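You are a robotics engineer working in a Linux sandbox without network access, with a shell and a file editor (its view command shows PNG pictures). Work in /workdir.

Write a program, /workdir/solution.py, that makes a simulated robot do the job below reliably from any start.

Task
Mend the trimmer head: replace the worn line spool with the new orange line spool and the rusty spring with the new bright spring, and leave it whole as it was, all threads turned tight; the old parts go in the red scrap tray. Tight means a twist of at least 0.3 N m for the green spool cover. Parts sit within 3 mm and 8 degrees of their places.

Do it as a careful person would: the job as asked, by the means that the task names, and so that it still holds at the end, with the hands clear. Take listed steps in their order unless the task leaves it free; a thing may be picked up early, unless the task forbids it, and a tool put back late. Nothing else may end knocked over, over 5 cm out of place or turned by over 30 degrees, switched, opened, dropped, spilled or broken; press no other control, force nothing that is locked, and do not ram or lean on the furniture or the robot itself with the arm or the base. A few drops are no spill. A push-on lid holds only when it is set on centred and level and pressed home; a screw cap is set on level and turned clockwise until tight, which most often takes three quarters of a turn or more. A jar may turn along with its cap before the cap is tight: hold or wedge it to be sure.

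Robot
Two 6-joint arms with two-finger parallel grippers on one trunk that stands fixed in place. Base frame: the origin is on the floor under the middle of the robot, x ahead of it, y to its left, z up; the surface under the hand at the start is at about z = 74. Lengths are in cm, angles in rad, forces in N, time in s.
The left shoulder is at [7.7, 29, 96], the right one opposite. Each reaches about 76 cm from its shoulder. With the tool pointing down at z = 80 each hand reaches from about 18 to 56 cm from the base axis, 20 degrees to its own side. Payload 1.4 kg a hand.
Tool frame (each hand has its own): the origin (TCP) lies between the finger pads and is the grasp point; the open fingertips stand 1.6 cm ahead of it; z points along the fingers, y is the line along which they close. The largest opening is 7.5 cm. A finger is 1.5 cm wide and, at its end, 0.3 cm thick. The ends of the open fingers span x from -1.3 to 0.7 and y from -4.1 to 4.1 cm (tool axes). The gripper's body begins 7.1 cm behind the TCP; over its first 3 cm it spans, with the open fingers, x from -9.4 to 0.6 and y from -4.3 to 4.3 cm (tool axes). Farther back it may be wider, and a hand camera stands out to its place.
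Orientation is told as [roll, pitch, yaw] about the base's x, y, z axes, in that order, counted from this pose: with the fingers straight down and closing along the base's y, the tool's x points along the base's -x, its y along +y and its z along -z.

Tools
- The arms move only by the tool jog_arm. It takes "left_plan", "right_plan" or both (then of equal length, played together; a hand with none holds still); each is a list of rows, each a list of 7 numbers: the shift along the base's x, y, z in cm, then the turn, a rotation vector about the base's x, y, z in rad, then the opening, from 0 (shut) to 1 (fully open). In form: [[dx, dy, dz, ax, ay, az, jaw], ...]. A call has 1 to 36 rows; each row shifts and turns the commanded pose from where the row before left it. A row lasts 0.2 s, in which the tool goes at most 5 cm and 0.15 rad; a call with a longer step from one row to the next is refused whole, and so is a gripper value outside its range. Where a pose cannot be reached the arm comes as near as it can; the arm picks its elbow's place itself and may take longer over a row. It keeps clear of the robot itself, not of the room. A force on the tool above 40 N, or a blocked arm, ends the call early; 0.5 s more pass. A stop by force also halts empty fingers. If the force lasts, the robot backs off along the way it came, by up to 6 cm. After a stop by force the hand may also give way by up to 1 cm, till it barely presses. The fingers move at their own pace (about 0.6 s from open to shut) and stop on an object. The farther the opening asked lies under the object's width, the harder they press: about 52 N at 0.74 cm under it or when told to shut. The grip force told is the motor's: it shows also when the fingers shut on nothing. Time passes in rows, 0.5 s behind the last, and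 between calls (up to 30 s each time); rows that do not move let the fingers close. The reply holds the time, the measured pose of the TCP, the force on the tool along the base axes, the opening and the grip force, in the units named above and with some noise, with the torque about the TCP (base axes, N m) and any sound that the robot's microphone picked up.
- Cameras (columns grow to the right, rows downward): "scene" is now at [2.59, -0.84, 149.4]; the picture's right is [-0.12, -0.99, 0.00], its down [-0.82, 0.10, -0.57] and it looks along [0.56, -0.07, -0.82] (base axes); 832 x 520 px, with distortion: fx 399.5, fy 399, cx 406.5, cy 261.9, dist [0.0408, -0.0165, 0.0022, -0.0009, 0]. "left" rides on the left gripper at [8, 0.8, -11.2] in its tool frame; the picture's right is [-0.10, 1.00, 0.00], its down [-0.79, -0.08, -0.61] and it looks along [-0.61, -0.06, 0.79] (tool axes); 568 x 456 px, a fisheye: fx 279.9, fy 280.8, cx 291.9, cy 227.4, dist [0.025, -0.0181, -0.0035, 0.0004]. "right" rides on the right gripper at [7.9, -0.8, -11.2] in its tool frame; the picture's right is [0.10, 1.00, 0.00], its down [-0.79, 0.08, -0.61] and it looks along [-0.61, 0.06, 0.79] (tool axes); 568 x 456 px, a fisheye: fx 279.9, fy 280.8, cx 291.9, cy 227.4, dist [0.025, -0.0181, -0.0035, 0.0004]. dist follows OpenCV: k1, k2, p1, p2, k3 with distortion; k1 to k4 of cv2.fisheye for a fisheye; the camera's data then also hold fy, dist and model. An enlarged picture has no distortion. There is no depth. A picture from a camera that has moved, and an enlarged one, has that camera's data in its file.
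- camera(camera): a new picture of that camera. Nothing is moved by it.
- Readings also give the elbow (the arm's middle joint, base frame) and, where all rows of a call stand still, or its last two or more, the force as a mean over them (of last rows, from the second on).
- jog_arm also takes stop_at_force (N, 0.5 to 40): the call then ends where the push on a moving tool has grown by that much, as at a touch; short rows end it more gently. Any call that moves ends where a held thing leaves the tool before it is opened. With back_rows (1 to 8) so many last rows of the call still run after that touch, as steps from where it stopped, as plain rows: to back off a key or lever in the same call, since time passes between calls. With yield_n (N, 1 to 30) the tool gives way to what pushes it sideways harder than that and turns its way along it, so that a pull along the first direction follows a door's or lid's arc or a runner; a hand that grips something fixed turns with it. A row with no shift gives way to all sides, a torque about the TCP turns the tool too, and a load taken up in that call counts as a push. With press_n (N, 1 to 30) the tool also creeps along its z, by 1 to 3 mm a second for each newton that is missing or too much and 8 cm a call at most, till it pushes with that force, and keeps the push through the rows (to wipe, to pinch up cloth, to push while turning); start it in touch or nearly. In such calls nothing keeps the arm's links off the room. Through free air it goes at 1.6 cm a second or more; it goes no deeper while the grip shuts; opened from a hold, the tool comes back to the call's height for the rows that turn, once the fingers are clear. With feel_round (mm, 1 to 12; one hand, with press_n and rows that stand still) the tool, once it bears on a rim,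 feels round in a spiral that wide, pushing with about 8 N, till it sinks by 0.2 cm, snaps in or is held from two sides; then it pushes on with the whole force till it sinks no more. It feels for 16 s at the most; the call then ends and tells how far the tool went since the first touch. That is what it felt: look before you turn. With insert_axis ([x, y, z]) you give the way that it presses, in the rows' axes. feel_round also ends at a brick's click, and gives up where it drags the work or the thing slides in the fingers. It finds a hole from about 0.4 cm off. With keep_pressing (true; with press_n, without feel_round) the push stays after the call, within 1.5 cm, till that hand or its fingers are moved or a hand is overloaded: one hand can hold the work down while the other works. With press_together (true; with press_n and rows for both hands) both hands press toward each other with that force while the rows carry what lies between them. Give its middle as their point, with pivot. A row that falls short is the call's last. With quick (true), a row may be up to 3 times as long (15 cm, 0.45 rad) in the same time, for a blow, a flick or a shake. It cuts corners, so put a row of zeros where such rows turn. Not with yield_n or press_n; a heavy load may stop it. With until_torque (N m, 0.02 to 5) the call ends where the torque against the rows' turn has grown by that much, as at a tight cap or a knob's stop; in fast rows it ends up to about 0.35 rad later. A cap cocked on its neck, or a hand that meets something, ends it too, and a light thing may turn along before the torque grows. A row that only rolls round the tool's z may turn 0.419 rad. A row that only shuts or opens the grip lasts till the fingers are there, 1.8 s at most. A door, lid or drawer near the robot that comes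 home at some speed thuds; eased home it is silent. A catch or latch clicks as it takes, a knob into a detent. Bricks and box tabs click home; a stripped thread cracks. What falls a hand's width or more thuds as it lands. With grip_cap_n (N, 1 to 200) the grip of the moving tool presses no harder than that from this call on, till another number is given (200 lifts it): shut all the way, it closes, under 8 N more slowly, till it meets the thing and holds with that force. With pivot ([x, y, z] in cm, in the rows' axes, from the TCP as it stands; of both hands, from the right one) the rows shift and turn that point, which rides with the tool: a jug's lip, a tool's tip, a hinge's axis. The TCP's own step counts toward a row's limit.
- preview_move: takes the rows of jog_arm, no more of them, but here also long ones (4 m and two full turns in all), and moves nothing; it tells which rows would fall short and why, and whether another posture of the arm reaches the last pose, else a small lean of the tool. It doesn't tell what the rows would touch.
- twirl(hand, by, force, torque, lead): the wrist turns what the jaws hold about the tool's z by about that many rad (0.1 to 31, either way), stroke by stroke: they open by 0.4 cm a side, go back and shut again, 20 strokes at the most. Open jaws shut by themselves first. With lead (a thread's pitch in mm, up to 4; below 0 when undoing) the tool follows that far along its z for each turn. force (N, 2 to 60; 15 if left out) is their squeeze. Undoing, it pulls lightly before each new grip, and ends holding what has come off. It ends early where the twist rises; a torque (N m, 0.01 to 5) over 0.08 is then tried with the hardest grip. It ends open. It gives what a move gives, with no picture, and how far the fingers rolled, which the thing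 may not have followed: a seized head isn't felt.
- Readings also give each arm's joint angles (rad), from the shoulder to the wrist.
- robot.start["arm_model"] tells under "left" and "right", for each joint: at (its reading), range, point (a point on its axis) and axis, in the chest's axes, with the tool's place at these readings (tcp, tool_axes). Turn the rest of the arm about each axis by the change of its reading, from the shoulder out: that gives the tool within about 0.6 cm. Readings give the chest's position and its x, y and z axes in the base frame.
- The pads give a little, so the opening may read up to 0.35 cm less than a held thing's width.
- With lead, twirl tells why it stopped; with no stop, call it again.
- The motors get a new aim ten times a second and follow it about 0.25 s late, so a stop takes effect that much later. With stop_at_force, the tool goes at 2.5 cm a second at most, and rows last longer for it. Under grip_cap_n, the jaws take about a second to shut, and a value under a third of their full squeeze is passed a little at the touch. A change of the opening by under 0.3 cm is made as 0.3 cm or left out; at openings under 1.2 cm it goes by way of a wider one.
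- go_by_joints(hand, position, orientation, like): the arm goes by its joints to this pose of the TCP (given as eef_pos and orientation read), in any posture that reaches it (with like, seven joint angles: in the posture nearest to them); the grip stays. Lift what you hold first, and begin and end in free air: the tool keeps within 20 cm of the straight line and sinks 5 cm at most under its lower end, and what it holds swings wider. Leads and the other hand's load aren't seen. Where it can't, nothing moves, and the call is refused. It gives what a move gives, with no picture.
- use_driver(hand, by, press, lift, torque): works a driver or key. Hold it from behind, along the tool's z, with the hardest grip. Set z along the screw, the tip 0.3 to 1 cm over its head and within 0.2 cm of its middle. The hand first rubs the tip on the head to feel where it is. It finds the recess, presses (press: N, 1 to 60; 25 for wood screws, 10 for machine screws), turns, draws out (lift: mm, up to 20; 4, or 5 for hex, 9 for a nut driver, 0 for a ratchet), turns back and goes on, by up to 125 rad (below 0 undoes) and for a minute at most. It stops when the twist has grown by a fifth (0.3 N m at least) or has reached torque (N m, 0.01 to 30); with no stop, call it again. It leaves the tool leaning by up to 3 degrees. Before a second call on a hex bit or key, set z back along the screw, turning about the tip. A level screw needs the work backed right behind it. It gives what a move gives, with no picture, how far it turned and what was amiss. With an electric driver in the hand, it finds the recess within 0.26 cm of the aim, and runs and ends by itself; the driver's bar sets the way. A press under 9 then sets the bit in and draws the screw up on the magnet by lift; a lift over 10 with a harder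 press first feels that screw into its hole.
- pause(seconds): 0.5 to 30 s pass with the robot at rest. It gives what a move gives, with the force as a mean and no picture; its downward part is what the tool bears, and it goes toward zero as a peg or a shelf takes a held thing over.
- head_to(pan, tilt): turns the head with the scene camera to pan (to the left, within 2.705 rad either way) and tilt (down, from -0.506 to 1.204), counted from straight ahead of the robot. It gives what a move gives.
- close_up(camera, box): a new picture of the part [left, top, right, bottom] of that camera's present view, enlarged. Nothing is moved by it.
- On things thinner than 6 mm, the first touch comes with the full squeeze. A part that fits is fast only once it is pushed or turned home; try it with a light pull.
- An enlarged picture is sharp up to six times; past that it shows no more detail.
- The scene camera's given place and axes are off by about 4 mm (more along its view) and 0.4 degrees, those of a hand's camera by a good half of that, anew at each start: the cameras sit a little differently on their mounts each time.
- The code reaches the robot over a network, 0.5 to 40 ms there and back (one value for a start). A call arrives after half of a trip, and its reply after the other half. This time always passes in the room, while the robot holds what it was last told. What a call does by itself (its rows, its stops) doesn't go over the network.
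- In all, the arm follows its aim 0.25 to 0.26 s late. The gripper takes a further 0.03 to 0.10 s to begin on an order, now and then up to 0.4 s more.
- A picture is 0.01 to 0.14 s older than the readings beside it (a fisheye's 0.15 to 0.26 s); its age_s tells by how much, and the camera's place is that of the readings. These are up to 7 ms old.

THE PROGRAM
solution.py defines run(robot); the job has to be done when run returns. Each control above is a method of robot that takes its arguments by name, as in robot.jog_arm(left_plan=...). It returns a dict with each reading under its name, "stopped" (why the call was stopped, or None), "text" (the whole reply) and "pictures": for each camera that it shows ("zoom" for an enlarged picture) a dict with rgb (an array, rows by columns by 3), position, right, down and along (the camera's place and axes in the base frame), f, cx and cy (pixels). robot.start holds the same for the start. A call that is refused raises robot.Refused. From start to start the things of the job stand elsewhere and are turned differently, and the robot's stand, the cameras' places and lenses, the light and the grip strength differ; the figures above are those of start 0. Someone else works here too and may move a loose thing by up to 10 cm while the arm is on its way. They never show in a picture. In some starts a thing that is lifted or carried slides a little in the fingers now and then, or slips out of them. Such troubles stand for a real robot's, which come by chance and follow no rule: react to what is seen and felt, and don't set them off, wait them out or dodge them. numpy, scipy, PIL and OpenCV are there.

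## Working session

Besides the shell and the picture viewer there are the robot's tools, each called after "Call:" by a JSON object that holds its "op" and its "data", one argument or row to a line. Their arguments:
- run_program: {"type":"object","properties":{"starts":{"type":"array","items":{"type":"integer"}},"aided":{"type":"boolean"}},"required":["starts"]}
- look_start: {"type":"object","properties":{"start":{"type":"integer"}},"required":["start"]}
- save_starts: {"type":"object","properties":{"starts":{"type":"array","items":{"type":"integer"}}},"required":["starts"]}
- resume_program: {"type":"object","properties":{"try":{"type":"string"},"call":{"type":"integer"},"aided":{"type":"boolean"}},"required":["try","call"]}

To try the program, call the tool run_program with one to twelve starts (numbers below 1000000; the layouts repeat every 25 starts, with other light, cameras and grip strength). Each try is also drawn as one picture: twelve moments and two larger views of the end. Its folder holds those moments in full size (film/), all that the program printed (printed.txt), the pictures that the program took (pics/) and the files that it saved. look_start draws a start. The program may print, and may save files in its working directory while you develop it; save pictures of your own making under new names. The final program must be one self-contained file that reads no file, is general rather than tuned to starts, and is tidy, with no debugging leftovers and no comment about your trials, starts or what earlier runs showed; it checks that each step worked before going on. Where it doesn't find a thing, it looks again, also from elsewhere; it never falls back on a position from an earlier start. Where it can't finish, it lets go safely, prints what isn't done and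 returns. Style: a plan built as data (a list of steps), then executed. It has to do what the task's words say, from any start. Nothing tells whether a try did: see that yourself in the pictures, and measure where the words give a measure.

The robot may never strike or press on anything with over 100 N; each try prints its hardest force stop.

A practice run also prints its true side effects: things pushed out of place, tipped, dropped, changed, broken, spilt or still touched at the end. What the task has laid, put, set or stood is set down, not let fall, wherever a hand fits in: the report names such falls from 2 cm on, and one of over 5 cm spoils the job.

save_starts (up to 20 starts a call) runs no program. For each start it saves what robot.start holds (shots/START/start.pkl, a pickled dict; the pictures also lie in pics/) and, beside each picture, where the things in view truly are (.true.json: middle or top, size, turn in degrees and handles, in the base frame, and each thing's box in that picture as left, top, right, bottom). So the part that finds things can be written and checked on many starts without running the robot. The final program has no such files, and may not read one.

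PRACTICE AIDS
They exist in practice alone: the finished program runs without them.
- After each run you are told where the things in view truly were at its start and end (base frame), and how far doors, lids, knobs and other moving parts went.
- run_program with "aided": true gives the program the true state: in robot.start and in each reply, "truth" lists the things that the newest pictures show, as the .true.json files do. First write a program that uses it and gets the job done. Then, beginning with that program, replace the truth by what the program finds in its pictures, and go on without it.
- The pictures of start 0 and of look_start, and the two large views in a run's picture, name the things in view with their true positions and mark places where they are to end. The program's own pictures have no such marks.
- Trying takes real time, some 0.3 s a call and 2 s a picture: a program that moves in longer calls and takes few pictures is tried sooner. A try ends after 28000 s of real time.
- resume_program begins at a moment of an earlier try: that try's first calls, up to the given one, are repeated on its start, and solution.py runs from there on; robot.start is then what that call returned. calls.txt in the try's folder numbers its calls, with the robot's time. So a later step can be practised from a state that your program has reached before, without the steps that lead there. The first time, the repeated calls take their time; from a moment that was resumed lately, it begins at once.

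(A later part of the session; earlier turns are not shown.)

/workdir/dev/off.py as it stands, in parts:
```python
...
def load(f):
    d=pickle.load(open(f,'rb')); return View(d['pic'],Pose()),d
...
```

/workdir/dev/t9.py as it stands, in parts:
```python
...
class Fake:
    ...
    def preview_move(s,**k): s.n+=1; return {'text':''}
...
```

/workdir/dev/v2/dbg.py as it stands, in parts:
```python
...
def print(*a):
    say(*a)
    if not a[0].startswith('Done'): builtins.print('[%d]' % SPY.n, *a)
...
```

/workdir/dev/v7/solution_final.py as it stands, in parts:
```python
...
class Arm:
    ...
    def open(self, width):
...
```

```bash
cd /workdir; cp dev/v7/solution_final.py solution.py; md5sum solution.py; cat dev/mv.py lg.sh; ls runs | tail -3
```

```text
79247c75166ff0ee62a31a3ec32d51e8  solution.py
import pickle,sys,numpy as np
np.set_printoptions(precision=2,suppress=True,linewidth=220)
M=pickle.load(open('/workdir/runs/%s/moves.pkl'%sys.argv[1],'rb'))
key=sys.argv[4] if len(sys.argv)>4 else None
for m in M:
    if int(sys.argv[2])<=m['n']<=int(sys.argv[3]):
        print(m['n'],'%.1f'%m['t'],m['arm'][0],'/'.join(b[:6] for b in m['by'][:3]),m['p'],'lead',((m['aim']-m['q'])*1e3).round().astype(int),'w',m['w'],[v for k,v in m['truth'].items() if key and key in k] or '')
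#!/bin/bash
# lg.sh run from to
awk -v a=${2:-0} -v b=${3:-9999} '{n=substr($1,2)+0; if(n>=a&&n<=b)print}' /workdir/runs/$1/log.txt | grep -v -e 'times;' -e 'stops so far' -e STOPPED | sed 's/  */ /g; s/\[ /[/g; s/ \]/]/g; s/; the commanded pose.*//; s/board of the/board/' | cut -c1-170
041_start222
042_start213
042_start219
```

```bash
cd /workdir; cat > dev/t36.py <<'E'
import pickle,glob,sys,numpy as np,collections
np.set_printoptions(precision=1,suppress=True,linewidth=220)
G=collections.defaultdict(list)
for f in sorted(glob.glob('runs/%s_start*/moves.pkl'%sys.argv[1])+glob.glob('runs/%s_start*/moves.pkl'%sys.argv[2])):
    for m in pickle.load(open(f,'rb')):
        G['/'.join(m['by'][:4])].append((np.linalg.norm(m['F']),f[5:17],m['n'],m['F'],m['p']))
for k,v in sorted(G.items(),key=lambda kv:-max(x[0] for x in kv[1]))[:14]:
    a=np.array([x[0] for x in v]); w=max(v,key=lambda x:x[0])
    print('%-50s n=%d med %.0f p90 %.0f max %.0f'%(k,len(a),np.median(a),np.percentile(a,90),a.max()),w[1:])
E
python3 dev/t36.py '03[567]' 042; python3 - <<'E'
import pickle,numpy as np
np.set_printoptions(precision=2,suppress=True,linewidth=220)
M=pickle.load(open('/workdir/runs/042_start219/moves.pkl','rb'))
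k=[i for i,m in enumerate(M) if 'lower' in m['by']][0]
for m in M[k-7:k+4]: print(m['n'],m['by'][:3],m['p'],m['F'],((m['aim']-m['q'])*1e3).round(),(m['lag']*1e3).round(),m['truth'].get('green spool cover'))
E
```

```text
follow/slide/unscrew/take_off_cover                n=212 med 15 p90 22 max 25 ('036_start112', 84, [-14.4, 14.7, -13.6], array([50.6,  2.1, 82.7]))
follow/slide/lower/set_down                        n=84 med 10 p90 14 max 23 ('042_start213', 161, [-7.2, -1.5, 21.6], array([ 33.7, -12. ,  76.9]))
follow/turn_cover/screw_cover_on/carry_out         n=1628 med 12 p90 16 max 21 ('035_start107', 457, [-19.5, 8.1, -0.6], array([51. ,  3.4, 82.2]))
follow/turn_cover/unscrew/take_off_cover           n=1264 med 13 p90 15 max 21 ('037_start3/m', 45, [-15.8, 13.2, -2.7], array([51.8,  2.6, 81.8]))
follow/slide/go/pick                               n=418 med 5 p90 14 max 20 ('035_start109', 178, [14.9, 13.8, 0.0], array([50.6, 12.7, 84.9]))
carrier/close_up/take_bearings/pick                n=98 med 13 p90 17 max 20 ('036_start122', 152, [-15.0, -13.1, -1.1], array([51.4, 12.6, 86. ]))
follow/slide/go/travel                             n=1305 med 7 p90 14 max 20 ('036_start122', 149, [-15.0, -12.7, -1.9], array([51.3, 12.6, 86.1]))
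follow/slide/go/take_collar                        n=734 med 11 p90 17 max 20 ('035_start103', 402, [-15.8, 11.5, -2.3], array([50.8,  3.1, 84.6]))
shut/take_collar/unscrew/take_off_cover            n=212 med 8 p90 14 max 19 ('035_start103', 136, [-17.3, 8.6, -0.6], array([51.1,  3.5, 82.3]))
carrier/close_up/sight/pick                        n=158 med 5 p90 12 max 19 ('035_start108', 302, [-19.0, -0.3, 0.9], array([71.8, 34.2, 83.2]))
settle/insert/bring/carry_out                      n=379 med 6 p90 13 max 19 ('036_start119', 356, [14.2, -12.5, -0.4], array([51.1, -7.6, 85.1]))
carrier/picture/close_up/take_bearings             n=52 med 12 p90 17 max 19 ('036_start122', 150, [-14.0, -12.6, -1.0], array([51.4, 12.6, 86. ]))
settle/take_collar/screw_cover_on/carry_out        n=389 med 9 p90 15 max 19 ('035_start110', 455, [-14.6, 11.4, 0.7], array([51.9,  1.9, 81.8]))
carrier/close_up/take_bearings/cover_height        n=389 med 15 p90 17 max 18 ('035_start111', 470, [-14.4, 11.5, -1.6], array([51.5,  2.8, 85. ]))
138 ['follow', 'slide', 'go'] [50.17 -7.47 87.16] [-0.6, -0.5, -5.3] [  1. -31. -39.  26.  -2.  10.] [ 6. 30. 21. 18. 15. 10.] ([50.2, -7.4, 85.0], 53.0, 4)
139 ['follow', 'slide', 'go'] [33.54 -6.44 87.43] [7.2, 4.3, -0.3] [  8. -27.   9. -16.  16.  13.] [ 6. 30. 24. 19. 15. 10.] ([34.3, -7.0, 85.2], -7.0, 3)
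140 ['follow', 'slide', 'go'] [33.46 -6.5  81.  ] [0.5, 0.7, 4.4] [ 6. 17.  8. -8. 11. 10.] [ 7. 29. 22. 18. 15. 10.] ([34.2, -7.1, 78.9], -7.0, 3)
141 ['carrier', 'close_up', 'sight'] [33.46 -6.5  80.99] [0.9, 0.8, 2.8] [ 6. 17.  7. -8. 11. 10.] [ 7. 27. 20. 17. 15. 10.] ([34.2, -7.1, 78.9], -7.0, 3)
143 ['carrier', 'picture', 'set_down'] [33.44 -6.51 80.98] [1.0, -0.8, 4.3] [  6.  16.   9. -10.  11.  10.] [ 7. 27. 20. 17. 15. 10.] ([34.2, -7.1, 78.9], -7.0, 3)
145 ['follow', 'slide', 'go'] [33.74 -6.12 78.28] [-4.9, -4.9, 1.5] [  9.  20. -27.  -7.  -9.  11.] [ 7. 27. 20. 17. 15. 10.] ([34.5, -6.8, 76.2], -7.0, 1)
146 ['settle', 'set_down', 'set_aside'] [33.96 -5.96 78.5 ] [-0.3, -2.3, -5.1] [ 10. -25. -26.  10.  -7.  10.] [ 7. 26. 21. 15. 15. 10.] ([34.7, -6.7, 76.3], -7.0, 1)
147 ['follow', 'slide', 'lower'] [33.57 -6.19 77.56] [-2.2, -3.4, 15.2] [  6.  54.  15. -44.  -1.   6.] [ 7. 26. 21. 15. 15. 10.] ([34.4, -6.9, 75.6], -7.0, 0)
148 ['open', 'release', 'set_down'] [33.66 -6.29 77.7 ] [-0.5, -0.5, 1.9] [ 4.  4.  1. -5. -0. -0.] [ 7. 26. 21. 15. 15. 10.] ([34.4, -6.9, 75.6], -7.0, 0)
149 ['open', 'release', 'set_down'] [33.67 -6.3  77.69] [0.9, 0.3, 1.7] [ 4.  4.  1. -5.  0.  0.] [ 7. 26. 21. 15. 15. 10.] ([34.4, -6.9, 75.6], -7.0, 0)
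151 ['follow', 'slide', 'go'] [33.66 -6.38 82.11] [0.4, 0.1, -5.2] [  2. -28. -22.  17.   1.   3.] [ 7. 26. 21. 15. 15. 10.] ([34.4, -6.9, 75.6], -7.0, 0)
```

```bash
cd /workdir; md5sum solution.py runs/041_start211/solution.py; tail -4 solution.py
```

```text
79247c75166ff0ee62a31a3ec32d51e8  solution.py
79247c75166ff0ee62a31a3ec32d51e8  runs/041_start211/solution.py
                    job.let_go(put_down)
            print('Not done: ' + '; '.join(title for title, *_ in PLAN[number:]))
            return
        print('Done: ' + entry[0])
```

Call:
{"op": "run_program", "data": {
  "starts": [223,305,306,308,311,313,314,315,318,319,320,324],
  "aided": false
}}

```text
start 223: the program ran to its end; ended at 860 s after 552 calls; force stops 0; side effects: none; picture: runs/043_start223/film.png
truly, at the start (base frame, cm): bright spring middle [53.2, 39.0, 75.4], turned -111.0 degrees; orange line spool middle [57.1, 23.3, 76.9], turned 153.0 degrees; green spool cover middle [51.0, -7.0, 80.2], turned -90.0 degrees; worn line spool middle [51.0, -7.0, 80.1], turned -90.0 degrees; trimmer scrap top [54.5, -45.0, 74.4], turned -90.0 degrees
truly, at the end (base frame, cm): bright spring middle [51.0, -7.0, 78.6], turned -153.0 degrees; orange line spool middle [51.0, -7.0, 80.1], turned 122.0 degrees; green spool cover middle [51.0, -7.0, 80.2], turned -13.0 degrees; worn line spool middle [54.0, -41.9, 77.3], turned -132.0 degrees; rusty spring middle [56.7, -50.0, 75.8], turned -136.0 degrees; trimmer scrap top [54.5, -45.0, 74.4], turned -90.0 degrees; red scrap tray middle [54.5, -45.0, 75.5], turned -90.0 degrees
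Done: find the head, the tray and the new parts
Done: unscrew the cover and set it aside
Done: put the worn spool in the scrap tray
Done: put the rusty spring in the scrap tray
Trouble in "set the bright spring on its post": the left hand does not see the bright spring where it was
Done: set the bright spring on its post
Done: set the orange spool over the spring
Done: set the cover on and screw it tight
Done: take the hands away and look the work over

start 305: the program ran to its end; ended at 835 s after 544 calls; force stops 0; side effects: none; picture: runs/043_start305/film.png
truly, at the start (base frame, cm): bright spring middle [63.3, 28.4, 75.4], turned 150.0 degrees; orange line spool middle [42.0, 16.5, 76.9], turned 169.0 degrees; green spool cover middle [51.0, 3.0, 80.2], turned -90.0 degrees; worn line spool middle [51.0, 3.0, 80.1], turned -90.0 degrees; trimmer scrap top [54.5, -35.0, 74.4], turned -90.0 degrees
truly, at the end (base frame, cm): bright spring middle [50.9, 3.0, 78.6], turned 119.0 degrees; orange line spool middle [50.9, 3.0, 80.1], turned 159.0 degrees; green spool cover middle [51.0, 3.0, 80.2], turned -39.0 degrees; worn line spool middle [54.0, -31.8, 77.3], turned -127.0 degrees; rusty spring middle [53.0, -40.0, 75.8], turned -142.0 degrees; trimmer scrap top [54.5, -35.0, 74.4], turned -90.0 degrees; red scrap tray middle [54.5, -35.0, 75.5], turned -90.0 degrees
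Done: find the head, the tray and the new parts
Done: unscrew the cover and set it aside
Done: put the worn spool in the scrap tray
Done: put the rusty spring in the scrap tray
Done: set the bright spring on its post
Done: set the orange spool over the spring
Done: set the cover on and screw it tight
Done: take the hands away and look the work over

start 306: the program ran to its end; ended at 837 s after 559 calls; force stops 0; side effects: none; picture: runs/043_start306/film.png
truly, at the start (base frame, cm): bright spring middle [54.5, 13.4, 75.4], turned -54.0 degrees; orange line spool middle [55.4, 27.1, 76.9], turned -1.0 degrees; green spool cover middle [51.0, -7.0, 80.2], turned -90.0 degrees; worn line spool middle [51.0, -7.0, 80.1], turned -90.0 degrees; trimmer scrap top [54.5, -45.0, 74.4], turned -90.0 degrees; red scrap tray middle [54.5, -45.0, 75.5], turned -90.0 degrees
truly, at the end (base frame, cm): bright spring middle [50.9, -7.0, 78.6], turned -75.0 degrees; orange line spool middle [50.9, -7.0, 80.1], turned -38.0 degrees; green spool cover middle [51.0, -7.0, 80.2], turned -10.0 degrees; worn line spool middle [53.7, -42.1, 77.3], turned -130.0 degrees; rusty spring middle [56.7, -50.0, 75.8], turned -138.0 degrees; trimmer scrap top [54.5, -45.0, 74.4], turned -90.0 degrees; red scrap tray middle [54.5, -45.0, 75.5], turned -90.0 degrees
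Done: find the head, the tray and the new parts
Done: unscrew the cover and set it aside
Done: put the worn spool in the scrap tray
Done: put the rusty spring in the scrap tray
Done: set the bright spring on its post
Done: set the orange spool over the spring
Done: set the cover on and screw it tight
Done: take the hands away and look the work over

start 308: the program ran to its end; ended at 920 s after 616 calls; force stops 0; side effects: none; picture: runs/043_start308/film.png
truly, at the start (base frame, cm): bright spring middle [45.5, 16.7, 75.4], turned -89.0 degrees; orange line spool middle [72.1, 34.7, 76.9], turned -40.0 degrees; green spool cover middle [51.0, 3.0, 80.2], turned -90.0 degrees; worn line spool middle [51.0, 3.0, 80.1], turned -90.0 degrees; trimmer scrap top [54.5, -35.0, 74.4], turned -90.0 degrees
truly, at the end (base frame, cm): bright spring middle [50.9, 2.9, 78.6], turned -103.0 degrees; orange line spool middle [50.9, 3.0, 80.1], turned -73.0 degrees; green spool cover middle [51.0, 3.0, 80.2], turned -141.0 degrees; worn line spool middle [53.9, -32.1, 77.3], turned -127.0 degrees; rusty spring middle [56.8, -40.1, 75.8], turned -138.0 degrees; trimmer scrap top [54.5, -35.0, 74.4], turned -90.0 degrees; red scrap tray middle [54.5, -35.0, 75.5], turned -90.0 degrees
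Done: find the head, the tray and the new parts
Done: unscrew the cover and set it aside
Done: put the worn spool in the scrap tray
Done: put the rusty spring in the scrap tray
Done: set the bright spring on its post
Done: set the orange spool over the spring
Done: set the cover on and screw it tight
Done: take the hands away and look the work over

start 311: the program ran to its end; ended at 836 s after 541 calls; force stops 0; side effects: none; picture: runs/043_start311/film.png
truly, at the start (base frame, cm): bright spring middle [52.7, 16.9, 75.4], turned -69.0 degrees; orange line spool middle [50.5, 25.1, 76.9], turned 31.0 degrees; green spool cover middle [51.0, 3.0, 80.2], turned -90.0 degrees; worn line spool middle [51.0, 3.0, 80.1], turned -90.0 degrees; trimmer scrap top [54.5, -35.0, 74.4], turned -90.0 degrees; red scrap tray middle [54.5, -35.0, 75.5], turned -90.0 degrees
truly, at the end (base frame, cm): bright spring middle [50.9, 3.0, 78.6], turned -84.0 degrees; orange line spool middle [51.0, 3.0, 80.1], turned 6.0 degrees; green spool cover middle [51.0, 3.0, 80.2], turned -86.0 degrees; worn line spool middle [54.0, -32.2, 77.3], turned -129.0 degrees; rusty spring middle [56.7, -39.9, 75.8], turned -145.0 degrees; trimmer scrap top [54.5, -35.0, 74.4], turned -90.0 degrees; red scrap tray middle [54.5, -35.0, 75.5], turned -90.0 degrees
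Done: find the head, the tray and the new parts
Done: unscrew the cover and set it aside
Done: put the worn spool in the scrap tray
Done: put the rusty spring in the scrap tray
Done: set the bright spring on its post
Done: set the orange spool over the spring
Done: set the cover on and screw it tight
Done: take the hands away and look the work over

start 313: the program ran to its end; ended at 849 s after 546 calls; force stops 0; side effects: none; picture: runs/043_start313/film.png
truly, at the start (base frame, cm): bright spring middle [40.9, -4.3, 75.4], turned -93.0 degrees; orange line spool middle [62.7, 23.4, 76.9], turned 7.0 degrees; green spool cover middle [51.0, -12.0, 80.2], turned -90.0 degrees; worn line spool middle [51.0, -12.0, 80.1], turned -90.0 degrees; trimmer scrap top [54.5, -50.0, 74.4], turned -90.0 degrees; red scrap tray middle [54.5, -50.0, 75.5], turned -90.0 degrees; leaflet middle [73.1, -13.8, 87.3], turned -97.0 degrees
truly, at the end (base frame, cm): orange line spool middle [51.0, -11.9, 80.1], turned -32.0 degrees; green spool cover middle [51.0, -12.0, 80.2], turned -25.0 degrees; worn line spool middle [53.8, -47.0, 77.3], turned -132.0 degrees; rusty spring middle [52.6, -55.1, 75.8], turned -140.0 degrees; trimmer scrap top [54.5, -50.0, 74.4], turned -90.0 degrees; red scrap tray middle [54.5, -50.0, 75.5], turned -90.0 degrees
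Done: find the head, the tray and the new parts
Done: unscrew the cover and set it aside
Done: put the worn spool in the scrap tray
Done: put the rusty spring in the scrap tray
Done: set the bright spring on its post
Done: set the orange spool over the spring
Done: set the cover on and screw it tight
Done: take the hands away and look the work over

start 314: the program ran to its end; ended at 786 s after 518 calls; force stops 0; side effects: none; picture: runs/043_start314/film.png
truly, at the start (base frame, cm): bright spring middle [36.0, 5.4, 75.4], turned -64.0 degrees; orange line spool middle [55.1, 3.8, 76.9], turned -108.0 degrees; green spool cover middle [51.0, -17.0, 80.2], turned -90.0 degrees; worn line spool middle [51.0, -17.0, 80.1], turned -90.0 degrees; trimmer scrap top [54.5, -55.0, 74.4], turned -90.0 degrees; red scrap tray middle [54.5, -55.0, 75.5], turned -90.0 degrees
truly, at the end (base frame, cm): bright spring middle [50.9, -17.0, 78.6], turned -97.0 degrees; orange line spool middle [51.0, -17.0, 80.1], turned -127.0 degrees; green spool cover middle [51.0, -17.0, 80.2], turned -158.0 degrees; worn line spool middle [53.7, -51.9, 77.3], turned -130.0 degrees; rusty spring middle [52.6, -59.6, 75.8], turned -138.0 degrees; trimmer scrap top [54.5, -55.0, 74.4], turned -90.0 degrees; red scrap tray middle [54.5, -55.0, 75.5], turned -90.0 degrees
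Done: find the head, the tray and the new parts
Done: unscrew the cover and set it aside
Done: put the worn spool in the scrap tray
Done: put the rusty spring in the scrap tray
Done: set the bright spring on its post
Done: set the orange spool over the spring
Done: set the cover on and screw it tight
Done: take the hands away and look the work over

start 315: the program ran to its end; ended at 841 s after 569 calls; force stops 0; side effects: none; picture: runs/043_start315/film.png
truly, at the start (base frame, cm): bright spring middle [30.1, 17.7, 75.4], turned 94.0 degrees; orange line spool middle [65.0, 29.5, 76.9], turned -96.0 degrees; green spool cover middle [51.0, 13.0, 80.2], turned -90.0 degrees; worn line spool middle [51.0, 13.0, 80.1], turned -90.0 degrees; trimmer scrap top [54.5, -25.0, 74.4], turned -90.0 degrees; red scrap tray middle [54.5, -25.0, 75.5], turned -90.0 degrees
truly, at the end (base frame, cm): bright spring middle [50.9, 13.0, 78.6], turned 119.0 degrees; orange line spool middle [50.9, 13.0, 80.1], turned -117.0 degrees; green spool cover middle [51.0, 13.0, 80.2], turned -23.0 degrees; worn line spool middle [54.3, -22.2, 77.3], turned -124.0 degrees; rusty spring middle [57.3, -30.1, 75.8], turned -134.0 degrees; trimmer scrap top [54.5, -25.0, 74.4], turned -90.0 degrees
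Done: find the head, the tray and the new parts
Done: unscrew the cover and set it aside
Done: put the worn spool in the scrap tray
Done: put the rusty spring in the scrap tray
Done: set the bright spring on its post
Done: set the orange spool over the spring
Done: set the cover on and screw it tight
Done: take the hands away and look the work over

start 318: the program ran to its end; ended at 821 s after 537 calls; force stops 1, the hardest at 40 N; side effects: none; picture: runs/043_start318/film.png
truly, at the start (base frame, cm): bright spring middle [50.1, 35.9, 75.4], turned -150.0 degrees; orange line spool middle [44.4, 25.3, 76.9], turned -135.0 degrees; green spool cover middle [51.0, 13.0, 80.2], turned -90.0 degrees; worn line spool middle [51.0, 13.0, 80.1], turned -90.0 degrees; trimmer scrap top [54.5, -25.0, 74.4], turned -90.0 degrees; red scrap tray middle [54.5, -25.0, 75.5], turned -90.0 degrees
truly, at the end (base frame, cm): orange line spool middle [51.0, 13.0, 80.1], turned -149.0 degrees; green spool cover middle [51.0, 13.0, 80.2], turned -26.0 degrees; worn line spool middle [54.3, -22.4, 77.3], turned -125.0 degrees; rusty spring middle [57.0, -30.4, 75.8], turned -134.0 degrees; trimmer scrap top [54.5, -25.0, 74.4], turned -90.0 degrees
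Done: find the head, the tray and the new parts
Trouble in "unscrew the cover and set it aside": the left arm's move ended early: stopped in row 1 (left hand): the force on the tool passed its limit at 40 N (the readings are from after the stop); the commanded pose is now the measured one
Done: unscrew the cover and set it aside
Done: put the worn spool in the scrap tray
Done: put the rusty spring in the scrap tray
Done: set the bright spring on its post
Done: set the orange spool over the spring
Done: set the cover on and screw it tight
Done: take the hands away and look the work over

start 319: the program ran to its end; ended at 861 s after 581 calls; force stops 0; side effects: none; picture: runs/043_start319/film.png
truly, at the start (base frame, cm): bright spring middle [43.9, 24.4, 75.4], turned 166.0 degrees; orange line spool middle [56.3, 20.9, 76.9], turned 18.0 degrees; green spool cover middle [51.0, -7.0, 80.2], turned -90.0 degrees; worn line spool middle [51.0, -7.0, 80.1], turned -90.0 degrees; trimmer scrap top [54.5, -45.0, 74.4], turned -90.0 degrees
truly, at the end (base frame, cm): bright spring middle [50.9, -7.0, 78.6], turned 111.0 degrees; orange line spool middle [50.9, -7.0, 80.1], turned -12.0 degrees; green spool cover middle [51.0, -7.0, 80.2], turned -150.0 degrees; worn line spool middle [53.8, -41.9, 77.3], turned -131.0 degrees; rusty spring middle [56.7, -49.8, 75.8], turned -131.0 degrees; trimmer scrap top [54.5, -45.0, 74.4], turned -90.0 degrees; red scrap tray middle [54.5, -45.0, 75.5], turned -90.0 degrees
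Done: find the head, the tray and the new parts
Done: unscrew the cover and set it aside
Done: put the worn spool in the scrap tray
Done: put the rusty spring in the scrap tray
Trouble in "set the bright spring on its post": something holds the left hand back
Done: set the bright spring on its post
Done: set the orange spool over the spring
Done: set the cover on and screw it tight
Done: take the hands away and look the work over

start 320: the program ran to its end; ended at 893 s after 585 calls; force stops 0; side effects: none; picture: runs/043_start320/film.png
truly, at the start (base frame, cm): bright spring middle [37.2, 5.5, 75.4], turned -166.0 degrees; orange line spool middle [51.5, 3.7, 76.9], turned 150.0 degrees; green spool cover middle [51.0, -12.0, 80.2], turned -90.0 degrees; worn line spool middle [51.0, -12.0, 80.1], turned -90.0 degrees; trimmer scrap top [54.5, -50.0, 74.4], turned -90.0 degrees; red scrap tray middle [54.5, -50.0, 75.5], turned -90.0 degrees
truly, at the end (base frame, cm): bright spring middle [50.9, -12.0, 78.6], turned 166.0 degrees; orange line spool middle [50.9, -12.0, 80.1], turned 135.0 degrees; green spool cover middle [51.0, -12.0, 80.2], turned -11.0 degrees; worn line spool middle [53.6, -47.2, 77.3], turned -132.0 degrees; rusty spring middle [56.5, -54.9, 75.8], turned -138.0 degrees; trimmer scrap top [54.5, -50.0, 74.4], turned -90.0 degrees; red scrap tray middle [54.5, -50.0, 75.5], turned -90.0 degrees
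Done: find the head, the tray and the new parts
Done: unscrew the cover and set it aside
Done: put the worn spool in the scrap tray
Done: put the rusty spring in the scrap tray
Done: set the bright spring on its post
Done: set the orange spool over the spring
Trouble in "set the cover on and screw it tight": the right arm's move ended early: stopped in row 6 (right hand): the arm was blocked; the commanded pose is now the measured one
Done: set the cover on and screw it tight
Done: take the hands away and look the work over

start 324: the program ran to its end; ended at 807 s after 531 calls; force stops 0; side effects: none; picture: runs/043_start324/film.png
truly, at the start (base frame, cm): bright spring middle [43.4, 11.3, 75.4], turned 124.0 degrees; orange line spool middle [53.2, 20.9, 76.9], turned -60.0 degrees; green spool cover middle [51.0, -7.0, 80.2], turned -90.0 degrees; worn line spool middle [51.0, -7.0, 80.1], turned -90.0 degrees; trimmer scrap top [54.5, -45.0, 74.4], turned -90.0 degrees
truly, at the end (base frame, cm): bright spring middle [50.9, -7.0, 78.6], turned 103.0 degrees; orange line spool middle [50.9, -7.0, 80.1], turned -88.0 degrees; green spool cover middle [51.0, -7.0, 80.2], turned -12.0 degrees; worn line spool middle [53.4, -41.8, 77.3], turned -127.0 degrees; rusty spring middle [54.5, -50.0, 75.8], turned -134.0 degrees; trimmer scrap top [54.5, -45.0, 74.4], turned -90.0 degrees; red scrap tray middle [54.5, -45.0, 75.5], turned -90.0 degrees
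Done: find the head, the tray and the new parts
Done: unscrew the cover and set it aside
Done: put the worn spool in the scrap tray
Done: put the rusty spring in the scrap tray
Done: set the bright spring on its post
Done: set the orange spool over the spring
Done: set the cover on and screw it tight
Done: take the hands away and look the work over
```

```bash
cd /workdir; python3 dev/t35.py 043; sed -n 120,165p runs/043_start318/calls.txt | awk '{printf "%s:%s:%s ", $1,$2,substr($4,1,3)}'; echo; echo; ls runs/043_start319/pics/*.png | sed 's/.*\///; s/.png//' | sed -n 45,85p | tr '\n' ' '; echo; sed -n 265,345p runs/043_start319/calls.txt | awk '{printf "%s:%s:%s ", $1,$2,substr($4,1,3)}'; echo; echo; ls runs/043_start320/pics/*.png | sed 's/.*\///; s/.png//' | tail -36 | tr '\n' ' '; echo; sed -n 375,585p runs/043_start320/calls.txt | awk '{printf "%s:%s:%s ", $1,$2,substr($4,1,3)}'; echo; ls runs/043_start319/film runs/043_start320/film | tr '\n' ' '
```

```text
120:206.3:jog 121:207.2:jog 122:208.3:jog 123:209.1:go_ 124:211.0:jog 125:218.2:jog 126:219.2:pau 127:219.2:clo 128:221.4:jog 129:222.3:jog 130:223.2:jog 131:224.2:jog 132:225.1:jog 133:227.0:jog 134:229.4:jog 135:231.5:jog 136:233.7:jog 137:236.0:jog 138:238.1:jog 139:240.4:jog 140:243.0:jog 141:246.3:jog 142:246.4:pre 143:248.2:jog 144:253.0:jog 145:255.7:jog 146:256.8:pau 147:256.8:clo 148:257.9:pau 149:257.9:cam 150:259.9:jog 151:260.8:jog 152:261.7:jog 153:264.5:jog 154:265.4:jog 155:266.2:jog 156:267.2:pau 157:267.9:go_ 158:268.9:pau 159:269.7:go_ 160:273.4:jog 161:278.6:jog 162:278.6:clo 163:278.8:clo 164:280.1:pau 165:280.8:go_ 

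238_zoom 241_zoom 250_zoom 252_right 265_zoom 266_zoom 271_zoom 272_zoom 273_zoom 274_scene 283_left 285_zoom 288_zoom 298_zoom 300_zoom 312_zoom 314_left 328_zoom 329_zoom 330_zoom 331_scene 336_zoom 345_zoom 349_zoom 359_zoom 362_zoom 369_zoom 371_zoom 384_zoom 389_zoom 390_zoom 391_zoom 392_scene 401_zoom 404_zoom 413_zoom 415_zoom 423_zoom 425_zoom 435_zoom 440_zoom 
265:388.9:jog 266:389.9:jog 267:390.8:jog 268:391.8:pau 269:392.5:go_ 270:392.5:pre 271:394.7:jog 272:397.2:jog 273:399.1:jog 274:400.1:pau 275:400.1:clo 276:401.6:pau 277:401.6:cam 278:403.6:jog 279:404.5:jog 280:407.2:jog 281:409.3:jog 282:410.2:jog 283:411.3:jog 284:412.0:go_ 285:414.7:jog 286:415.7:pau 287:416.4:go_ 288:419.2:jog 289:424.7:jog 290:424.7:clo 291:425.2:clo 292:425.3:clo 293:425.5:cam 294:425.6:pre 295:426.7:jog 296:432.4:jog 297:433.4:pau 298:433.4:clo 299:435.8:jog 300:441.4:jog 301:441.4:pre 302:441.4:pre 303:442.3:jog 304:448.5:jog 305:449.5:pau 306:449.5:clo 307:451.4:jog 308:453.5:jog 309:454.5:pau 310:454.5:clo 311:457.1:jog 312:458.0:jog 313:458.9:jog 314:459.8:jog 315:461.5:jog 316:465.0:jog 317:468.1:jog 318:470.6:jog 319:471.6:pau 320:471.6:clo 321:472.8:pau 322:472.8:clo 323:475.6:jog 324:476.5:jog 325:477.4:jog 326:478.3:jog 327:479.2:jog 328:480.2:pau 329:480.2:clo 330:481.4:pau 331:481.4:clo 332:482.7:jog 333:483.6:jog 334:484.5:jog 335:485.4:jog 336:488.9:jog 337:489.9:jog 338:491.0:jog 339:491.7:go_ 340:494.4:jog 341:496.1:jog 342:501.9:jog 343:501.9:clo 344:503.3:pau 345:504.0:go_ 

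354_zoom 355_zoom 356_zoom 357_scene 365_zoom 368_zoom 383_zoom 385_zoom 392_zoom 394_zoom 404_zoom 409_zoom 410_zoom 411_scene 418_zoom 421_zoom 433_zoom 435_zoom 442_zoom 444_zoom 454_zoom 459_zoom 465_zoom 494_zoom 519_zoom 548_zoom 553_zoom 559_zoom 585_zoom 610_zoom 623_zoom 630_zoom 631_zoom 632_zoom 633_zoom 634_zoom 
375:566.5:jog 376:567.6:pau 377:567.6:clo 378:569.9:jog 379:570.9:pau 380:570.9:clo 381:572.4:jog 382:574.3:jog 383:575.3:jog 384:576.2:jog 385:578.2:jog 386:581.7:jog 387:585.9:jog 388:588.4:jog 389:589.8:jog 390:590.8:pau 391:590.8:clo 392:592.1:pau 393:592.1:clo 394:594.4:jog 395:595.3:jog 396:596.2:jog 397:597.2:jog 398:598.1:jog 399:599.2:pau 400:599.2:clo 401:600.4:pau 402:600.4:clo 403:601.5:jog 404:602.4:jog 405:603.4:jog 406:607.7:jog 407:608.7:jog 408:609.8:jog 409:610.6:go_ 410:613.3:jog 411:618.9:jog 412:618.9:clo 413:620.0:jog 414:625.6:jog 415:626.6:pau 416:626.7:clo 417:628.6:jog 418:628.6:pre 419:628.7:pre 420:632.8:jog 421:633.9:pau 422:633.9:clo 423:636.1:jog 424:637.0:jog 425:638.0:jog 426:639.1:jog 427:640.1:jog 428:641.0:jog 429:642.0:jog 430:642.9:jog 431:645.4:jog 432:647.0:jog 433:648.7:jog 434:650.5:jog 435:652.2:jog 436:654.0:jog 437:655.7:jog 438:657.5:jog 439:659.2:jog 440:661.0:jog 441:662.7:jog 442:664.5:jog 443:666.2:jog 444:667.2:jog 445:668.3:jog 446:669.0:go_ 447:671.0:jog 448:678.2:jog 449:679.2:pau 450:679.2:clo 451:681.4:jog 452:682.4:jog 453:683.3:jog 454:684.2:jog 455:686.2:jog 456:687.9:jog 457:689.7:jog 458:691.5:jog 459:693.2:jog 460:694.9:jog 461:696.7:jog 462:698.4:jog 463:700.2:jog 464:701.9:jog 465:703.7:jog 466:705.4:jog 467:707.2:jog 468:708.1:jog 469:709.2:jog 470:710.0:go_ 471:711.9:jog 472:719.1:jog 473:720.1:pau 474:720.2:clo 475:722.4:jog 476:723.3:jog 477:724.3:jog 478:725.2:jog 479:727.4:jog 480:729.1:jog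 481:730.8:jog 482:732.6:jog 483:734.3:jog 484:736.1:jog 485:737.8:jog 486:739.6:jog 487:741.3:jog 488:743.1:jog 489:744.8:jog 490:746.6:jog 491:748.8:jog 492:749.9:pau 493:750.6:go_ 494:751.6:pau 495:752.4:go_ 496:753.3:jog 497:754.5:jog 498:755.2:go_ 499:757.6:jog 500:763.2:jog 501:764.5:jog 502:764.6:clo 503:765.7:jog 504:771.3:jog 505:772.3:pau 506:772.4:clo 507:774.3:jog 508:774.4:pre 509:774.4:pre 510:778.6:jog 511:779.6:pau 512:779.6:clo 513:782.1:jog 514:783.0:jog 515:784.0:jog 516:784.9:jog 517:785.9:jog 518:788.0:jog 519:789.8:jog 520:791.5:jog 521:793.2:jog 522:795.0:jog 523:796.8:jog 524:798.5:jog 525:800.2:jog 526:802.0:jog 527:803.8:jog 528:805.5:jog 529:807.3:jog 530:809.1:jog 531:810.1:jog 532:811.2:jog 533:812.0:go_ 534:813.9:jog 535:821.1:jog 536:822.1:pau 537:822.1:clo 538:824.4:jog 539:825.3:jog 540:826.3:jog 541:827.2:jog 542:829.4:jog 543:831.1:jog 544:832.9:jog 545:834.6:jog 546:836.3:jog 547:838.1:jog 548:839.9:jog 549:841.6:jog 550:843.4:jog 551:845.1:jog 552:846.9:jog 553:848.6:jog 554:850.4:jog 555:851.3:jog 556:852.4:jog 557:853.2:go_ 558:855.1:jog 559:862.1:jog 560:863.1:pau 561:863.2:clo 562:865.4:jog 563:866.4:jog 564:867.3:jog 565:868.2:jog 566:869.2:jog 567:871.1:jog 568:872.9:jog 569:873.8:jog 570:875.0:jog 571:875.7:go_ 572:877.7:jog 573:878.7:pau 574:878.7:clo 575:880.0:pau 576:880.8:go_ 577:881.8:pau 578:882.6:go_ 579:884.5:jog 580:891.3:jog 581:891.4:clo 582:891.6:clo 583:891.8:clo 584:892.0:clo 585:892.6:clo 
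runs/043_start319/film: 00_0s.png 01_15s.png 02_48s.png 03_106s.png 04_166s.png 05_235s.png 06_351s.png 07_425s.png 08_507s.png 09_609s.png 10_713s.png 11_861s.png  runs/043_start320/film: 00_0s.png 01_16s.png 02_48s.png 03_92s.png 04_157s.png 05_224s.png 06_330s.png 07_439s.png 08_537s.png 09_620s.png 10_766s.png 11_893s.png 
```

```bash
cd /workdir; sed -n 232,268p runs/043_start319/calls.txt | awk '{printf "%s:%s:%s ", $1,$2,substr($4,1,3)}'; echo; ls runs/043_start318/pics/*.png | sed 's/.*\///; s/.png//' | sed -n 20,34p | tr '\n' ' '; python3 - <<'E'
import glob, cv2, numpy as np, json
a='/workdir/runs/043_start319/pics/'; b='/workdir/runs/043_start320/pics/'; c='/workdir/runs/043_start318/pics/'
cl=sorted(glob.glob(c+'*.png')); k=[i for i,f in enumerate(cl) if f.endswith('left.png')][2]
fs=[a+n for n in ('288_zoom.png','298_zoom.png','300_zoom.png','312_zoom.png')]+[b+n for n in ('494_zoom.png','519_zoom.png','548_zoom.png','559_zoom.png')]+cl[k-2:k+2]
t=[]
for f in fs:
    im=cv2.imread(f); d=json.load(open(f[:-4]+'.json')); print(f[-22:], d['position'], d['along'])
    im=cv2.resize(im,(420,330)); cv2.putText(im,f.split('/')[-3][-3:]+' '+f.split('/')[-1],(5,22),0,0.7,(0,255,255),2); t.append(im)
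cv2.imwrite('/tmp/s319.png',np.vstack([np.hstack(t[k:k+4]) for k in (0,4,8)]))
E
```

```text
232:352.5:pau 233:353.2:go_ 234:354.2:pau 235:354.9:go_ 236:354.9:clo 237:355.4:clo 238:355.6:clo 239:355.8:cam 240:355.9:pre 241:356.1:pre 242:356.3:pre 243:356.6:pre 244:356.6:pre 245:357.7:jog 246:362.2:jog 247:363.2:pau 248:363.2:cam 249:364.2:pau 250:364.2:clo 251:366.8:jog 252:367.8:pau 253:367.9:clo 254:370.2:jog 255:371.1:jog 256:373.0:jog 257:376.6:jog 258:378.5:jog 259:382.4:jog 260:383.8:jog 261:384.8:pau 262:384.8:clo 263:385.9:pau 264:386.0:clo 265:388.9:jog 266:389.9:jog 267:390.8:jog 268:391.8:pau 
043_zoom 063_zoom 085_zoom 107_zoom 128_zoom 153_zoom 175_zoom 177_left 192_zoom 193_zoom 198_zoom 199_zoom 200_zoom 201_zoom 202_zoom t319/pics/288_zoom.png [31.13, 26.5, 84.59] [0.9058, -0.1781, -0.3845]
t319/pics/298_zoom.png [42.34, 1.88, 90.15] [0.6764, -0.6161, -0.4036]
t319/pics/300_zoom.png [42.34, 1.89, 90.14] [0.6764, -0.616, -0.4039]
t319/pics/312_zoom.png [29.39, 10.48, 86.77] [0.6861, -0.6307, -0.3627]
t320/pics/494_zoom.png [53.06, -23.66, 91.7] [-0.1532, 0.8565, -0.4929]
t320/pics/519_zoom.png [53.03, -23.6, 91.63] [-0.1504, 0.8572, -0.4925]
t320/pics/548_zoom.png [2.75, -0.0, 149.55] [0.5833, -0.0006, -0.8123]
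t320/pics/559_zoom.png [52.97, -23.47, 92.05] [-0.1554, 0.8463, -0.5096]
t318/pics/153_zoom.png [53.43, 24.65, 91.46] [-0.1498, -0.8644, -0.4799]
t318/pics/175_zoom.png [28.13, 16.25, 88.39] [0.6352, -0.6005, -0.4856]
t318/pics/177_left.png [28.12, 16.25, 88.38] [0.635, -0.6005, -0.486]
t318/pics/192_zoom.png [2.74, 0.0, 149.54] [0.5815, 0.0002, -0.8135]
```

View /tmp/s319.png

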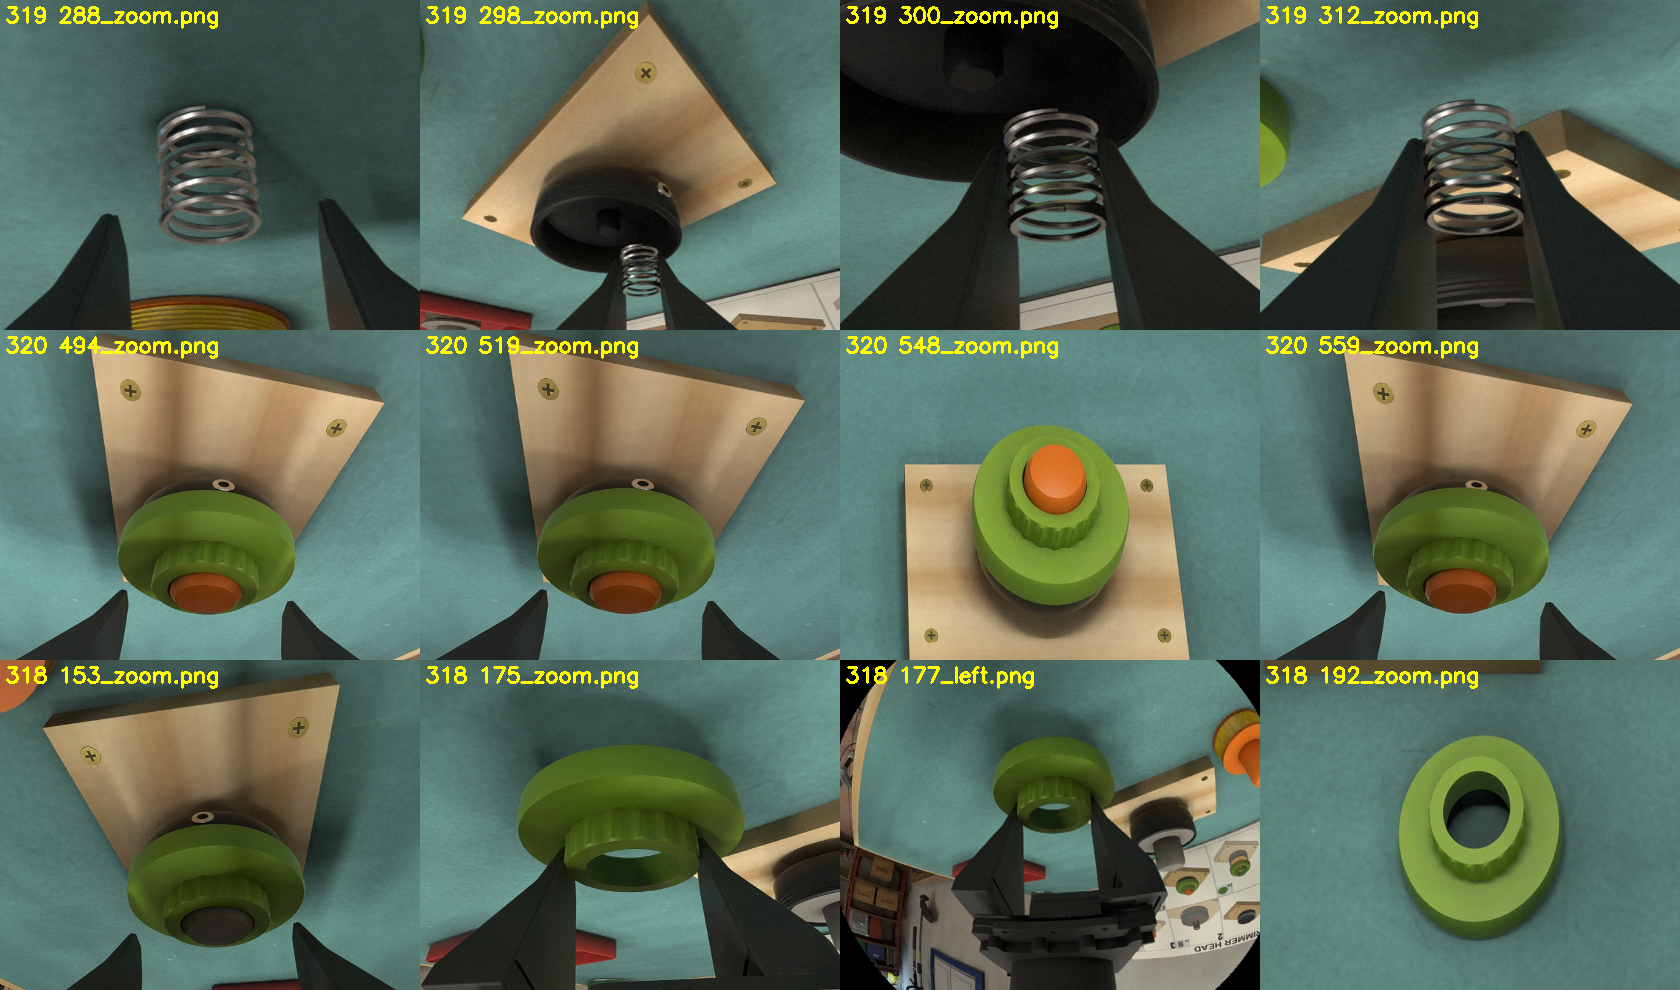

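```bash
cd /workdir; cat > dev/probe.py <<'E'
def run(robot):
    s = robot.start
    h = min(('left', 'right'), key=lambda h: s[h + '_eef_pos'][2])
    def show(tag, r):
        print(tag, r[h + '_eef_pos'], r[h + '_orientation'], 'F', r[h + '_contact_force'], 'w', r[h + '_width'], r['stopped'],
              [(t['centre'], t['tilt']) for t in r.get('truth', []) if t['name'] in ('green spool cover',)])
    show('start', s); print(s[h + '_joint angles'])
    jaw = 0.0 if s[h + '_finger_force'] > 5 else 1.0
    print(robot.preview_move(**{h + '_plan': [[0, 0, 0, 0, 0, 0, jaw]]})['text'][:300])
    show('still', robot.jog_arm(**{h + '_plan': [[0, 0, 0, 0, 0, 0, jaw]] * 2}))
    for k in range(8):
        show('up %.1f' % (0.4 * (k + 1)), robot.jog_arm(**{h + '_plan': [[0, 0, 0.4, 0, 0, 0, jaw], [0, 0, 0, 0, 0, 0, jaw]]}))
E
cp dev/probe.py solution.py
```

```text
(no output)
```

Call:
{"op": "resume_program", "data": {
  "try": "043_start318",
  "call": 154,
  "aided": true
}}

```text
start 318: the program ran to its end; ended at 274 s after 10 calls; force stops 0; side effects: trimmer cover is still touched; picture: runs/044_start318/film.png
truly, at the start (base frame, cm): bright spring middle [50.1, 35.9, 75.4], turned -150.0 degrees; orange line spool middle [44.4, 25.3, 76.9], turned -135.0 degrees; green spool cover middle [51.0, 13.0, 80.2], turned -90.0 degrees; worn line spool middle [51.0, 13.0, 80.1], turned -90.0 degrees; trimmer scrap top [54.5, -25.0, 74.4], turned -90.0 degrees; red scrap tray middle [54.5, -25.0, 75.5], turned -90.0 degrees
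truly, at the end (base frame, cm): bright spring middle [50.1, 35.9, 75.4], turned -150.0 degrees; orange line spool middle [44.4, 25.3, 76.9], turned -135.0 degrees; green spool cover middle [36.2, 8.5, 77.3], turned -46.0 degrees; worn line spool middle [51.0, 13.1, 80.1], turned -91.0 degrees; trimmer scrap top [54.5, -25.0, 74.4], turned -90.0 degrees; red scrap tray middle [54.5, -25.0, 75.5], turned -90.0 degrees
start [37.31, 7.96, 77.36] [0.004, -0.459, -0.681] F [-1.6, -0.3, 2.4] w 5.0 None [([37.0, 7.9, 75.7], 1)]
[0.607, 0.489, 0.0, 2.143, 0.051, 1.543, -0.065]
every row is in reach
still [37.31, 7.96, 77.36] [0.004, -0.459, -0.681] F [-1.3, -0.3, 0.8] w 5.0 None [([37.0, 7.9, 75.7], 1)]
up 0.4 [37.31, 7.94, 77.38] [0.004, -0.459, -0.681] F [0.0, -0.3, -2.2] w 5.0 None [([37.0, 7.9, 75.7], 1)]
up 0.8 [37.3, 7.95, 77.39] [0.004, -0.459, -0.681] F [0.2, -0.9, -4.0] w 5.0 None [([37.0, 7.9, 75.7], 1)]
up 1.2 [37.15, 8.07, 77.4] [0.003, -0.45, -0.681] F [1.5, 0.6, -5.3] w 5.0 None [([36.8, 8.0, 75.7], 1)]
up 1.6 [36.74, 8.33, 77.59] [0.002, -0.433, -0.681] F [2.0, -1.6, -5.1] w 5.0 None [([36.4, 8.3, 75.8], 2)]
up 2.0 [36.59, 8.46, 77.91] [0.002, -0.426, -0.681] F [-0.5, -0.5, -5.6] w 5.0 None [([36.2, 8.4, 76.2], 2)]
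up 2.4 [36.51, 8.5, 78.21] [0.0, -0.426, -0.681] F [-0.7, -0.6, -5.3] w 5.0 None [([36.2, 8.5, 76.5], 2)]
up 2.8 [36.51, 8.52, 78.72] [0.0, -0.426, -0.681] F [-0.5, 0.2, -5.8] w 5.0 None [([36.2, 8.5, 77.0], 2)]
up 3.2 [36.52, 8.51, 79.03] [0.0, -0.424, -0.681] F [-0.3, 1.0, -6.4] w 5.0 None [([36.2, 8.5, 77.3], 2)]
```

Call:
{"op": "resume_program", "data": {
  "try": "041_start219",
  "call": 137,
  "aided": true
}}

```text
start 219: the program ran to its end; ended at 235 s after 10 calls; force stops 0; side effects: trimmer cover is still touched; picture: runs/045_start219/film.png
truly, at the start (base frame, cm): bright spring middle [43.9, 24.4, 75.4], turned 166.0 degrees; orange line spool middle [56.3, 20.9, 76.9], turned 18.0 degrees; green spool cover middle [51.0, -7.0, 80.2], turned -90.0 degrees; worn line spool middle [51.0, -7.0, 80.1], turned -90.0 degrees; trimmer scrap top [54.5, -45.0, 74.4], turned -90.0 degrees
truly, at the end (base frame, cm): bright spring middle [43.9, 24.4, 75.4], turned 166.0 degrees; orange line spool middle [56.3, 20.9, 76.9], turned 18.0 degrees; green spool cover middle [34.8, -6.6, 79.3], turned -149.0 degrees; worn line spool middle [50.9, -7.1, 80.1], turned -90.0 degrees; trimmer scrap top [54.5, -45.0, 74.4], turned -90.0 degrees; red scrap tray middle [54.5, -45.0, 75.5], turned -90.0 degrees
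start [34.16, -6.2, 78.42] [0.036, -0.429, 0.688] F [0.2, 0.1, -5.8] w 5.02 None [([34.5, -6.8, 76.3], 0)]
[0.684, 0.433, 0.0, 2.166, 0.113, 1.532, -0.003]
every row is in reach
still [34.17, -6.2, 78.44] [0.037, -0.429, 0.689] F [0.4, 0.8, -5.0] w 5.02 None [([34.5, -6.8, 76.3], 0)]
up 0.4 [34.27, -6.16, 78.68] [0.037, -0.437, 0.691] F [-0.4, -0.4, -6.0] w 5.02 None [([34.7, -6.7, 76.5], 0)]
up 0.8 [34.51, -5.91, 79.09] [0.037, -0.447, 0.691] F [-0.8, 0.3, -5.3] w 5.02 None [([34.9, -6.5, 76.9], 1)]
up 1.2 [34.45, -5.97, 79.54] [0.037, -0.448, 0.691] F [-0.6, -0.1, -6.0] w 5.02 None [([34.9, -6.5, 77.4], 1)]
up 1.6 [34.32, -5.99, 79.98] [0.037, -0.449, 0.693] F [-0.9, -0.2, -6.2] w 5.02 None [([34.8, -6.6, 77.8], 1)]
up 2.0 [34.41, -5.9, 80.27] [0.037, -0.447, 0.693] F [0.9, 0.8, -6.2] w 5.02 None [([34.9, -6.5, 78.1], 1)]
up 2.4 [34.35, -5.95, 80.65] [0.037, -0.447, 0.693] F [0.5, 0.7, -5.9] w 5.02 None [([34.8, -6.6, 78.5], 1)]
up 2.8 [34.38, -5.97, 81.08] [0.037, -0.447, 0.693] F [-0.1, -0.2, -5.1] w 5.02 None [([34.8, -6.6, 78.9], 1)]
up 3.2 [34.4, -5.95, 81.5] [0.037, -0.447, 0.693] F [-0.3, 0.5, -5.3] w 5.02 None [([34.8, -6.6, 79.3], 1)]
```

Call:
{"op": "resume_program", "data": {
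  "try": "043_start319",
  "call": 267,
  "aided": true
}}

```text
start 319: the program ran to its end; ended at 399 s after 10 calls; force stops 0; side effects: trimmer spring is still touched; picture: runs/046_start319/film.png
truly, at the start (base frame, cm): bright spring middle [43.9, 24.4, 75.4], turned 166.0 degrees; orange line spool middle [56.3, 20.9, 76.9], turned 18.0 degrees; green spool cover middle [51.0, -7.0, 80.2], turned -90.0 degrees; worn line spool middle [51.0, -7.0, 80.1], turned -90.0 degrees; trimmer scrap top [54.5, -45.0, 74.4], turned -90.0 degrees
truly, at the end (base frame, cm): bright spring middle [51.0, -5.4, 81.7], turned 129.0 degrees; green spool cover middle [36.5, -7.6, 75.6], turned -147.0 degrees; worn line spool middle [53.8, -41.9, 77.3], turned -131.0 degrees; rusty spring middle [56.7, -49.8, 75.8], turned -131.0 degrees; trimmer scrap top [54.5, -45.0, 74.4], turned -90.0 degrees; leaflet middle [84.8, -9.7, 87.3], turned -95.0 degrees; red scrap tray middle [54.5, -45.0, 75.5], turned -90.0 degrees
start [50.71, -6.6, 81.64] [0.037, -0.515, -0.691] F [0.0, -0.4, -0.6] w 1.78 None [([36.5, -7.6, 75.6], 0)]
[0.696, 1.052, 0.0, 0.932, 0.642, 1.611, 0.005]
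every row is in reach
still [50.72, -6.59, 81.64] [0.037, -0.515, -0.691] F [2.0, -1.1, 0.8] w 1.78 None [([36.5, -7.6, 75.6], 0)]
up 0.4 [50.7, -6.59, 81.66] [0.037, -0.515, -0.691] F [-3.1, 2.6, -0.8] w 1.78 None [([36.5, -7.6, 75.6], 0)]
up 0.8 [50.64, -6.56, 81.83] [0.037, -0.509, -0.691] F [-5.9, 6.1, -1.3] w 1.78 None [([36.5, -7.6, 75.6], 0)]
up 1.2 [50.64, -6.57, 82.16] [0.037, -0.508, -0.691] F [-5.3, 4.1, -3.0] w 1.78 None [([36.5, -7.6, 75.6], 0)]
up 1.6 [50.65, -6.59, 82.53] [0.037, -0.509, -0.691] F [-4.4, 4.4, -3.1] w 1.78 None [([36.5, -7.6, 75.6], 0)]
up 2.0 [50.47, -6.49, 82.48] [0.037, -0.499, -0.692] F [-5.3, 5.4, -3.2] w 1.78 None [([36.5, -7.6, 75.6], 0)]
up 2.4 [50.54, -6.51, 82.9] [0.037, -0.501, -0.692] F [-4.9, 4.5, -2.8] w 1.78 None [([36.5, -7.6, 75.6], 0)]
up 2.8 [50.41, -6.38, 82.9] [0.036, -0.492, -0.691] F [-3.7, 2.8, -3.6] w 1.78 None [([36.5, -7.6, 75.6], 0)]
up 3.2 [50.53, -6.48, 83.57] [0.037, -0.499, -0.691] F [-4.3, 3.7, -2.8] w 1.78 None [([36.5, -7.6, 75.6], 0)]
```

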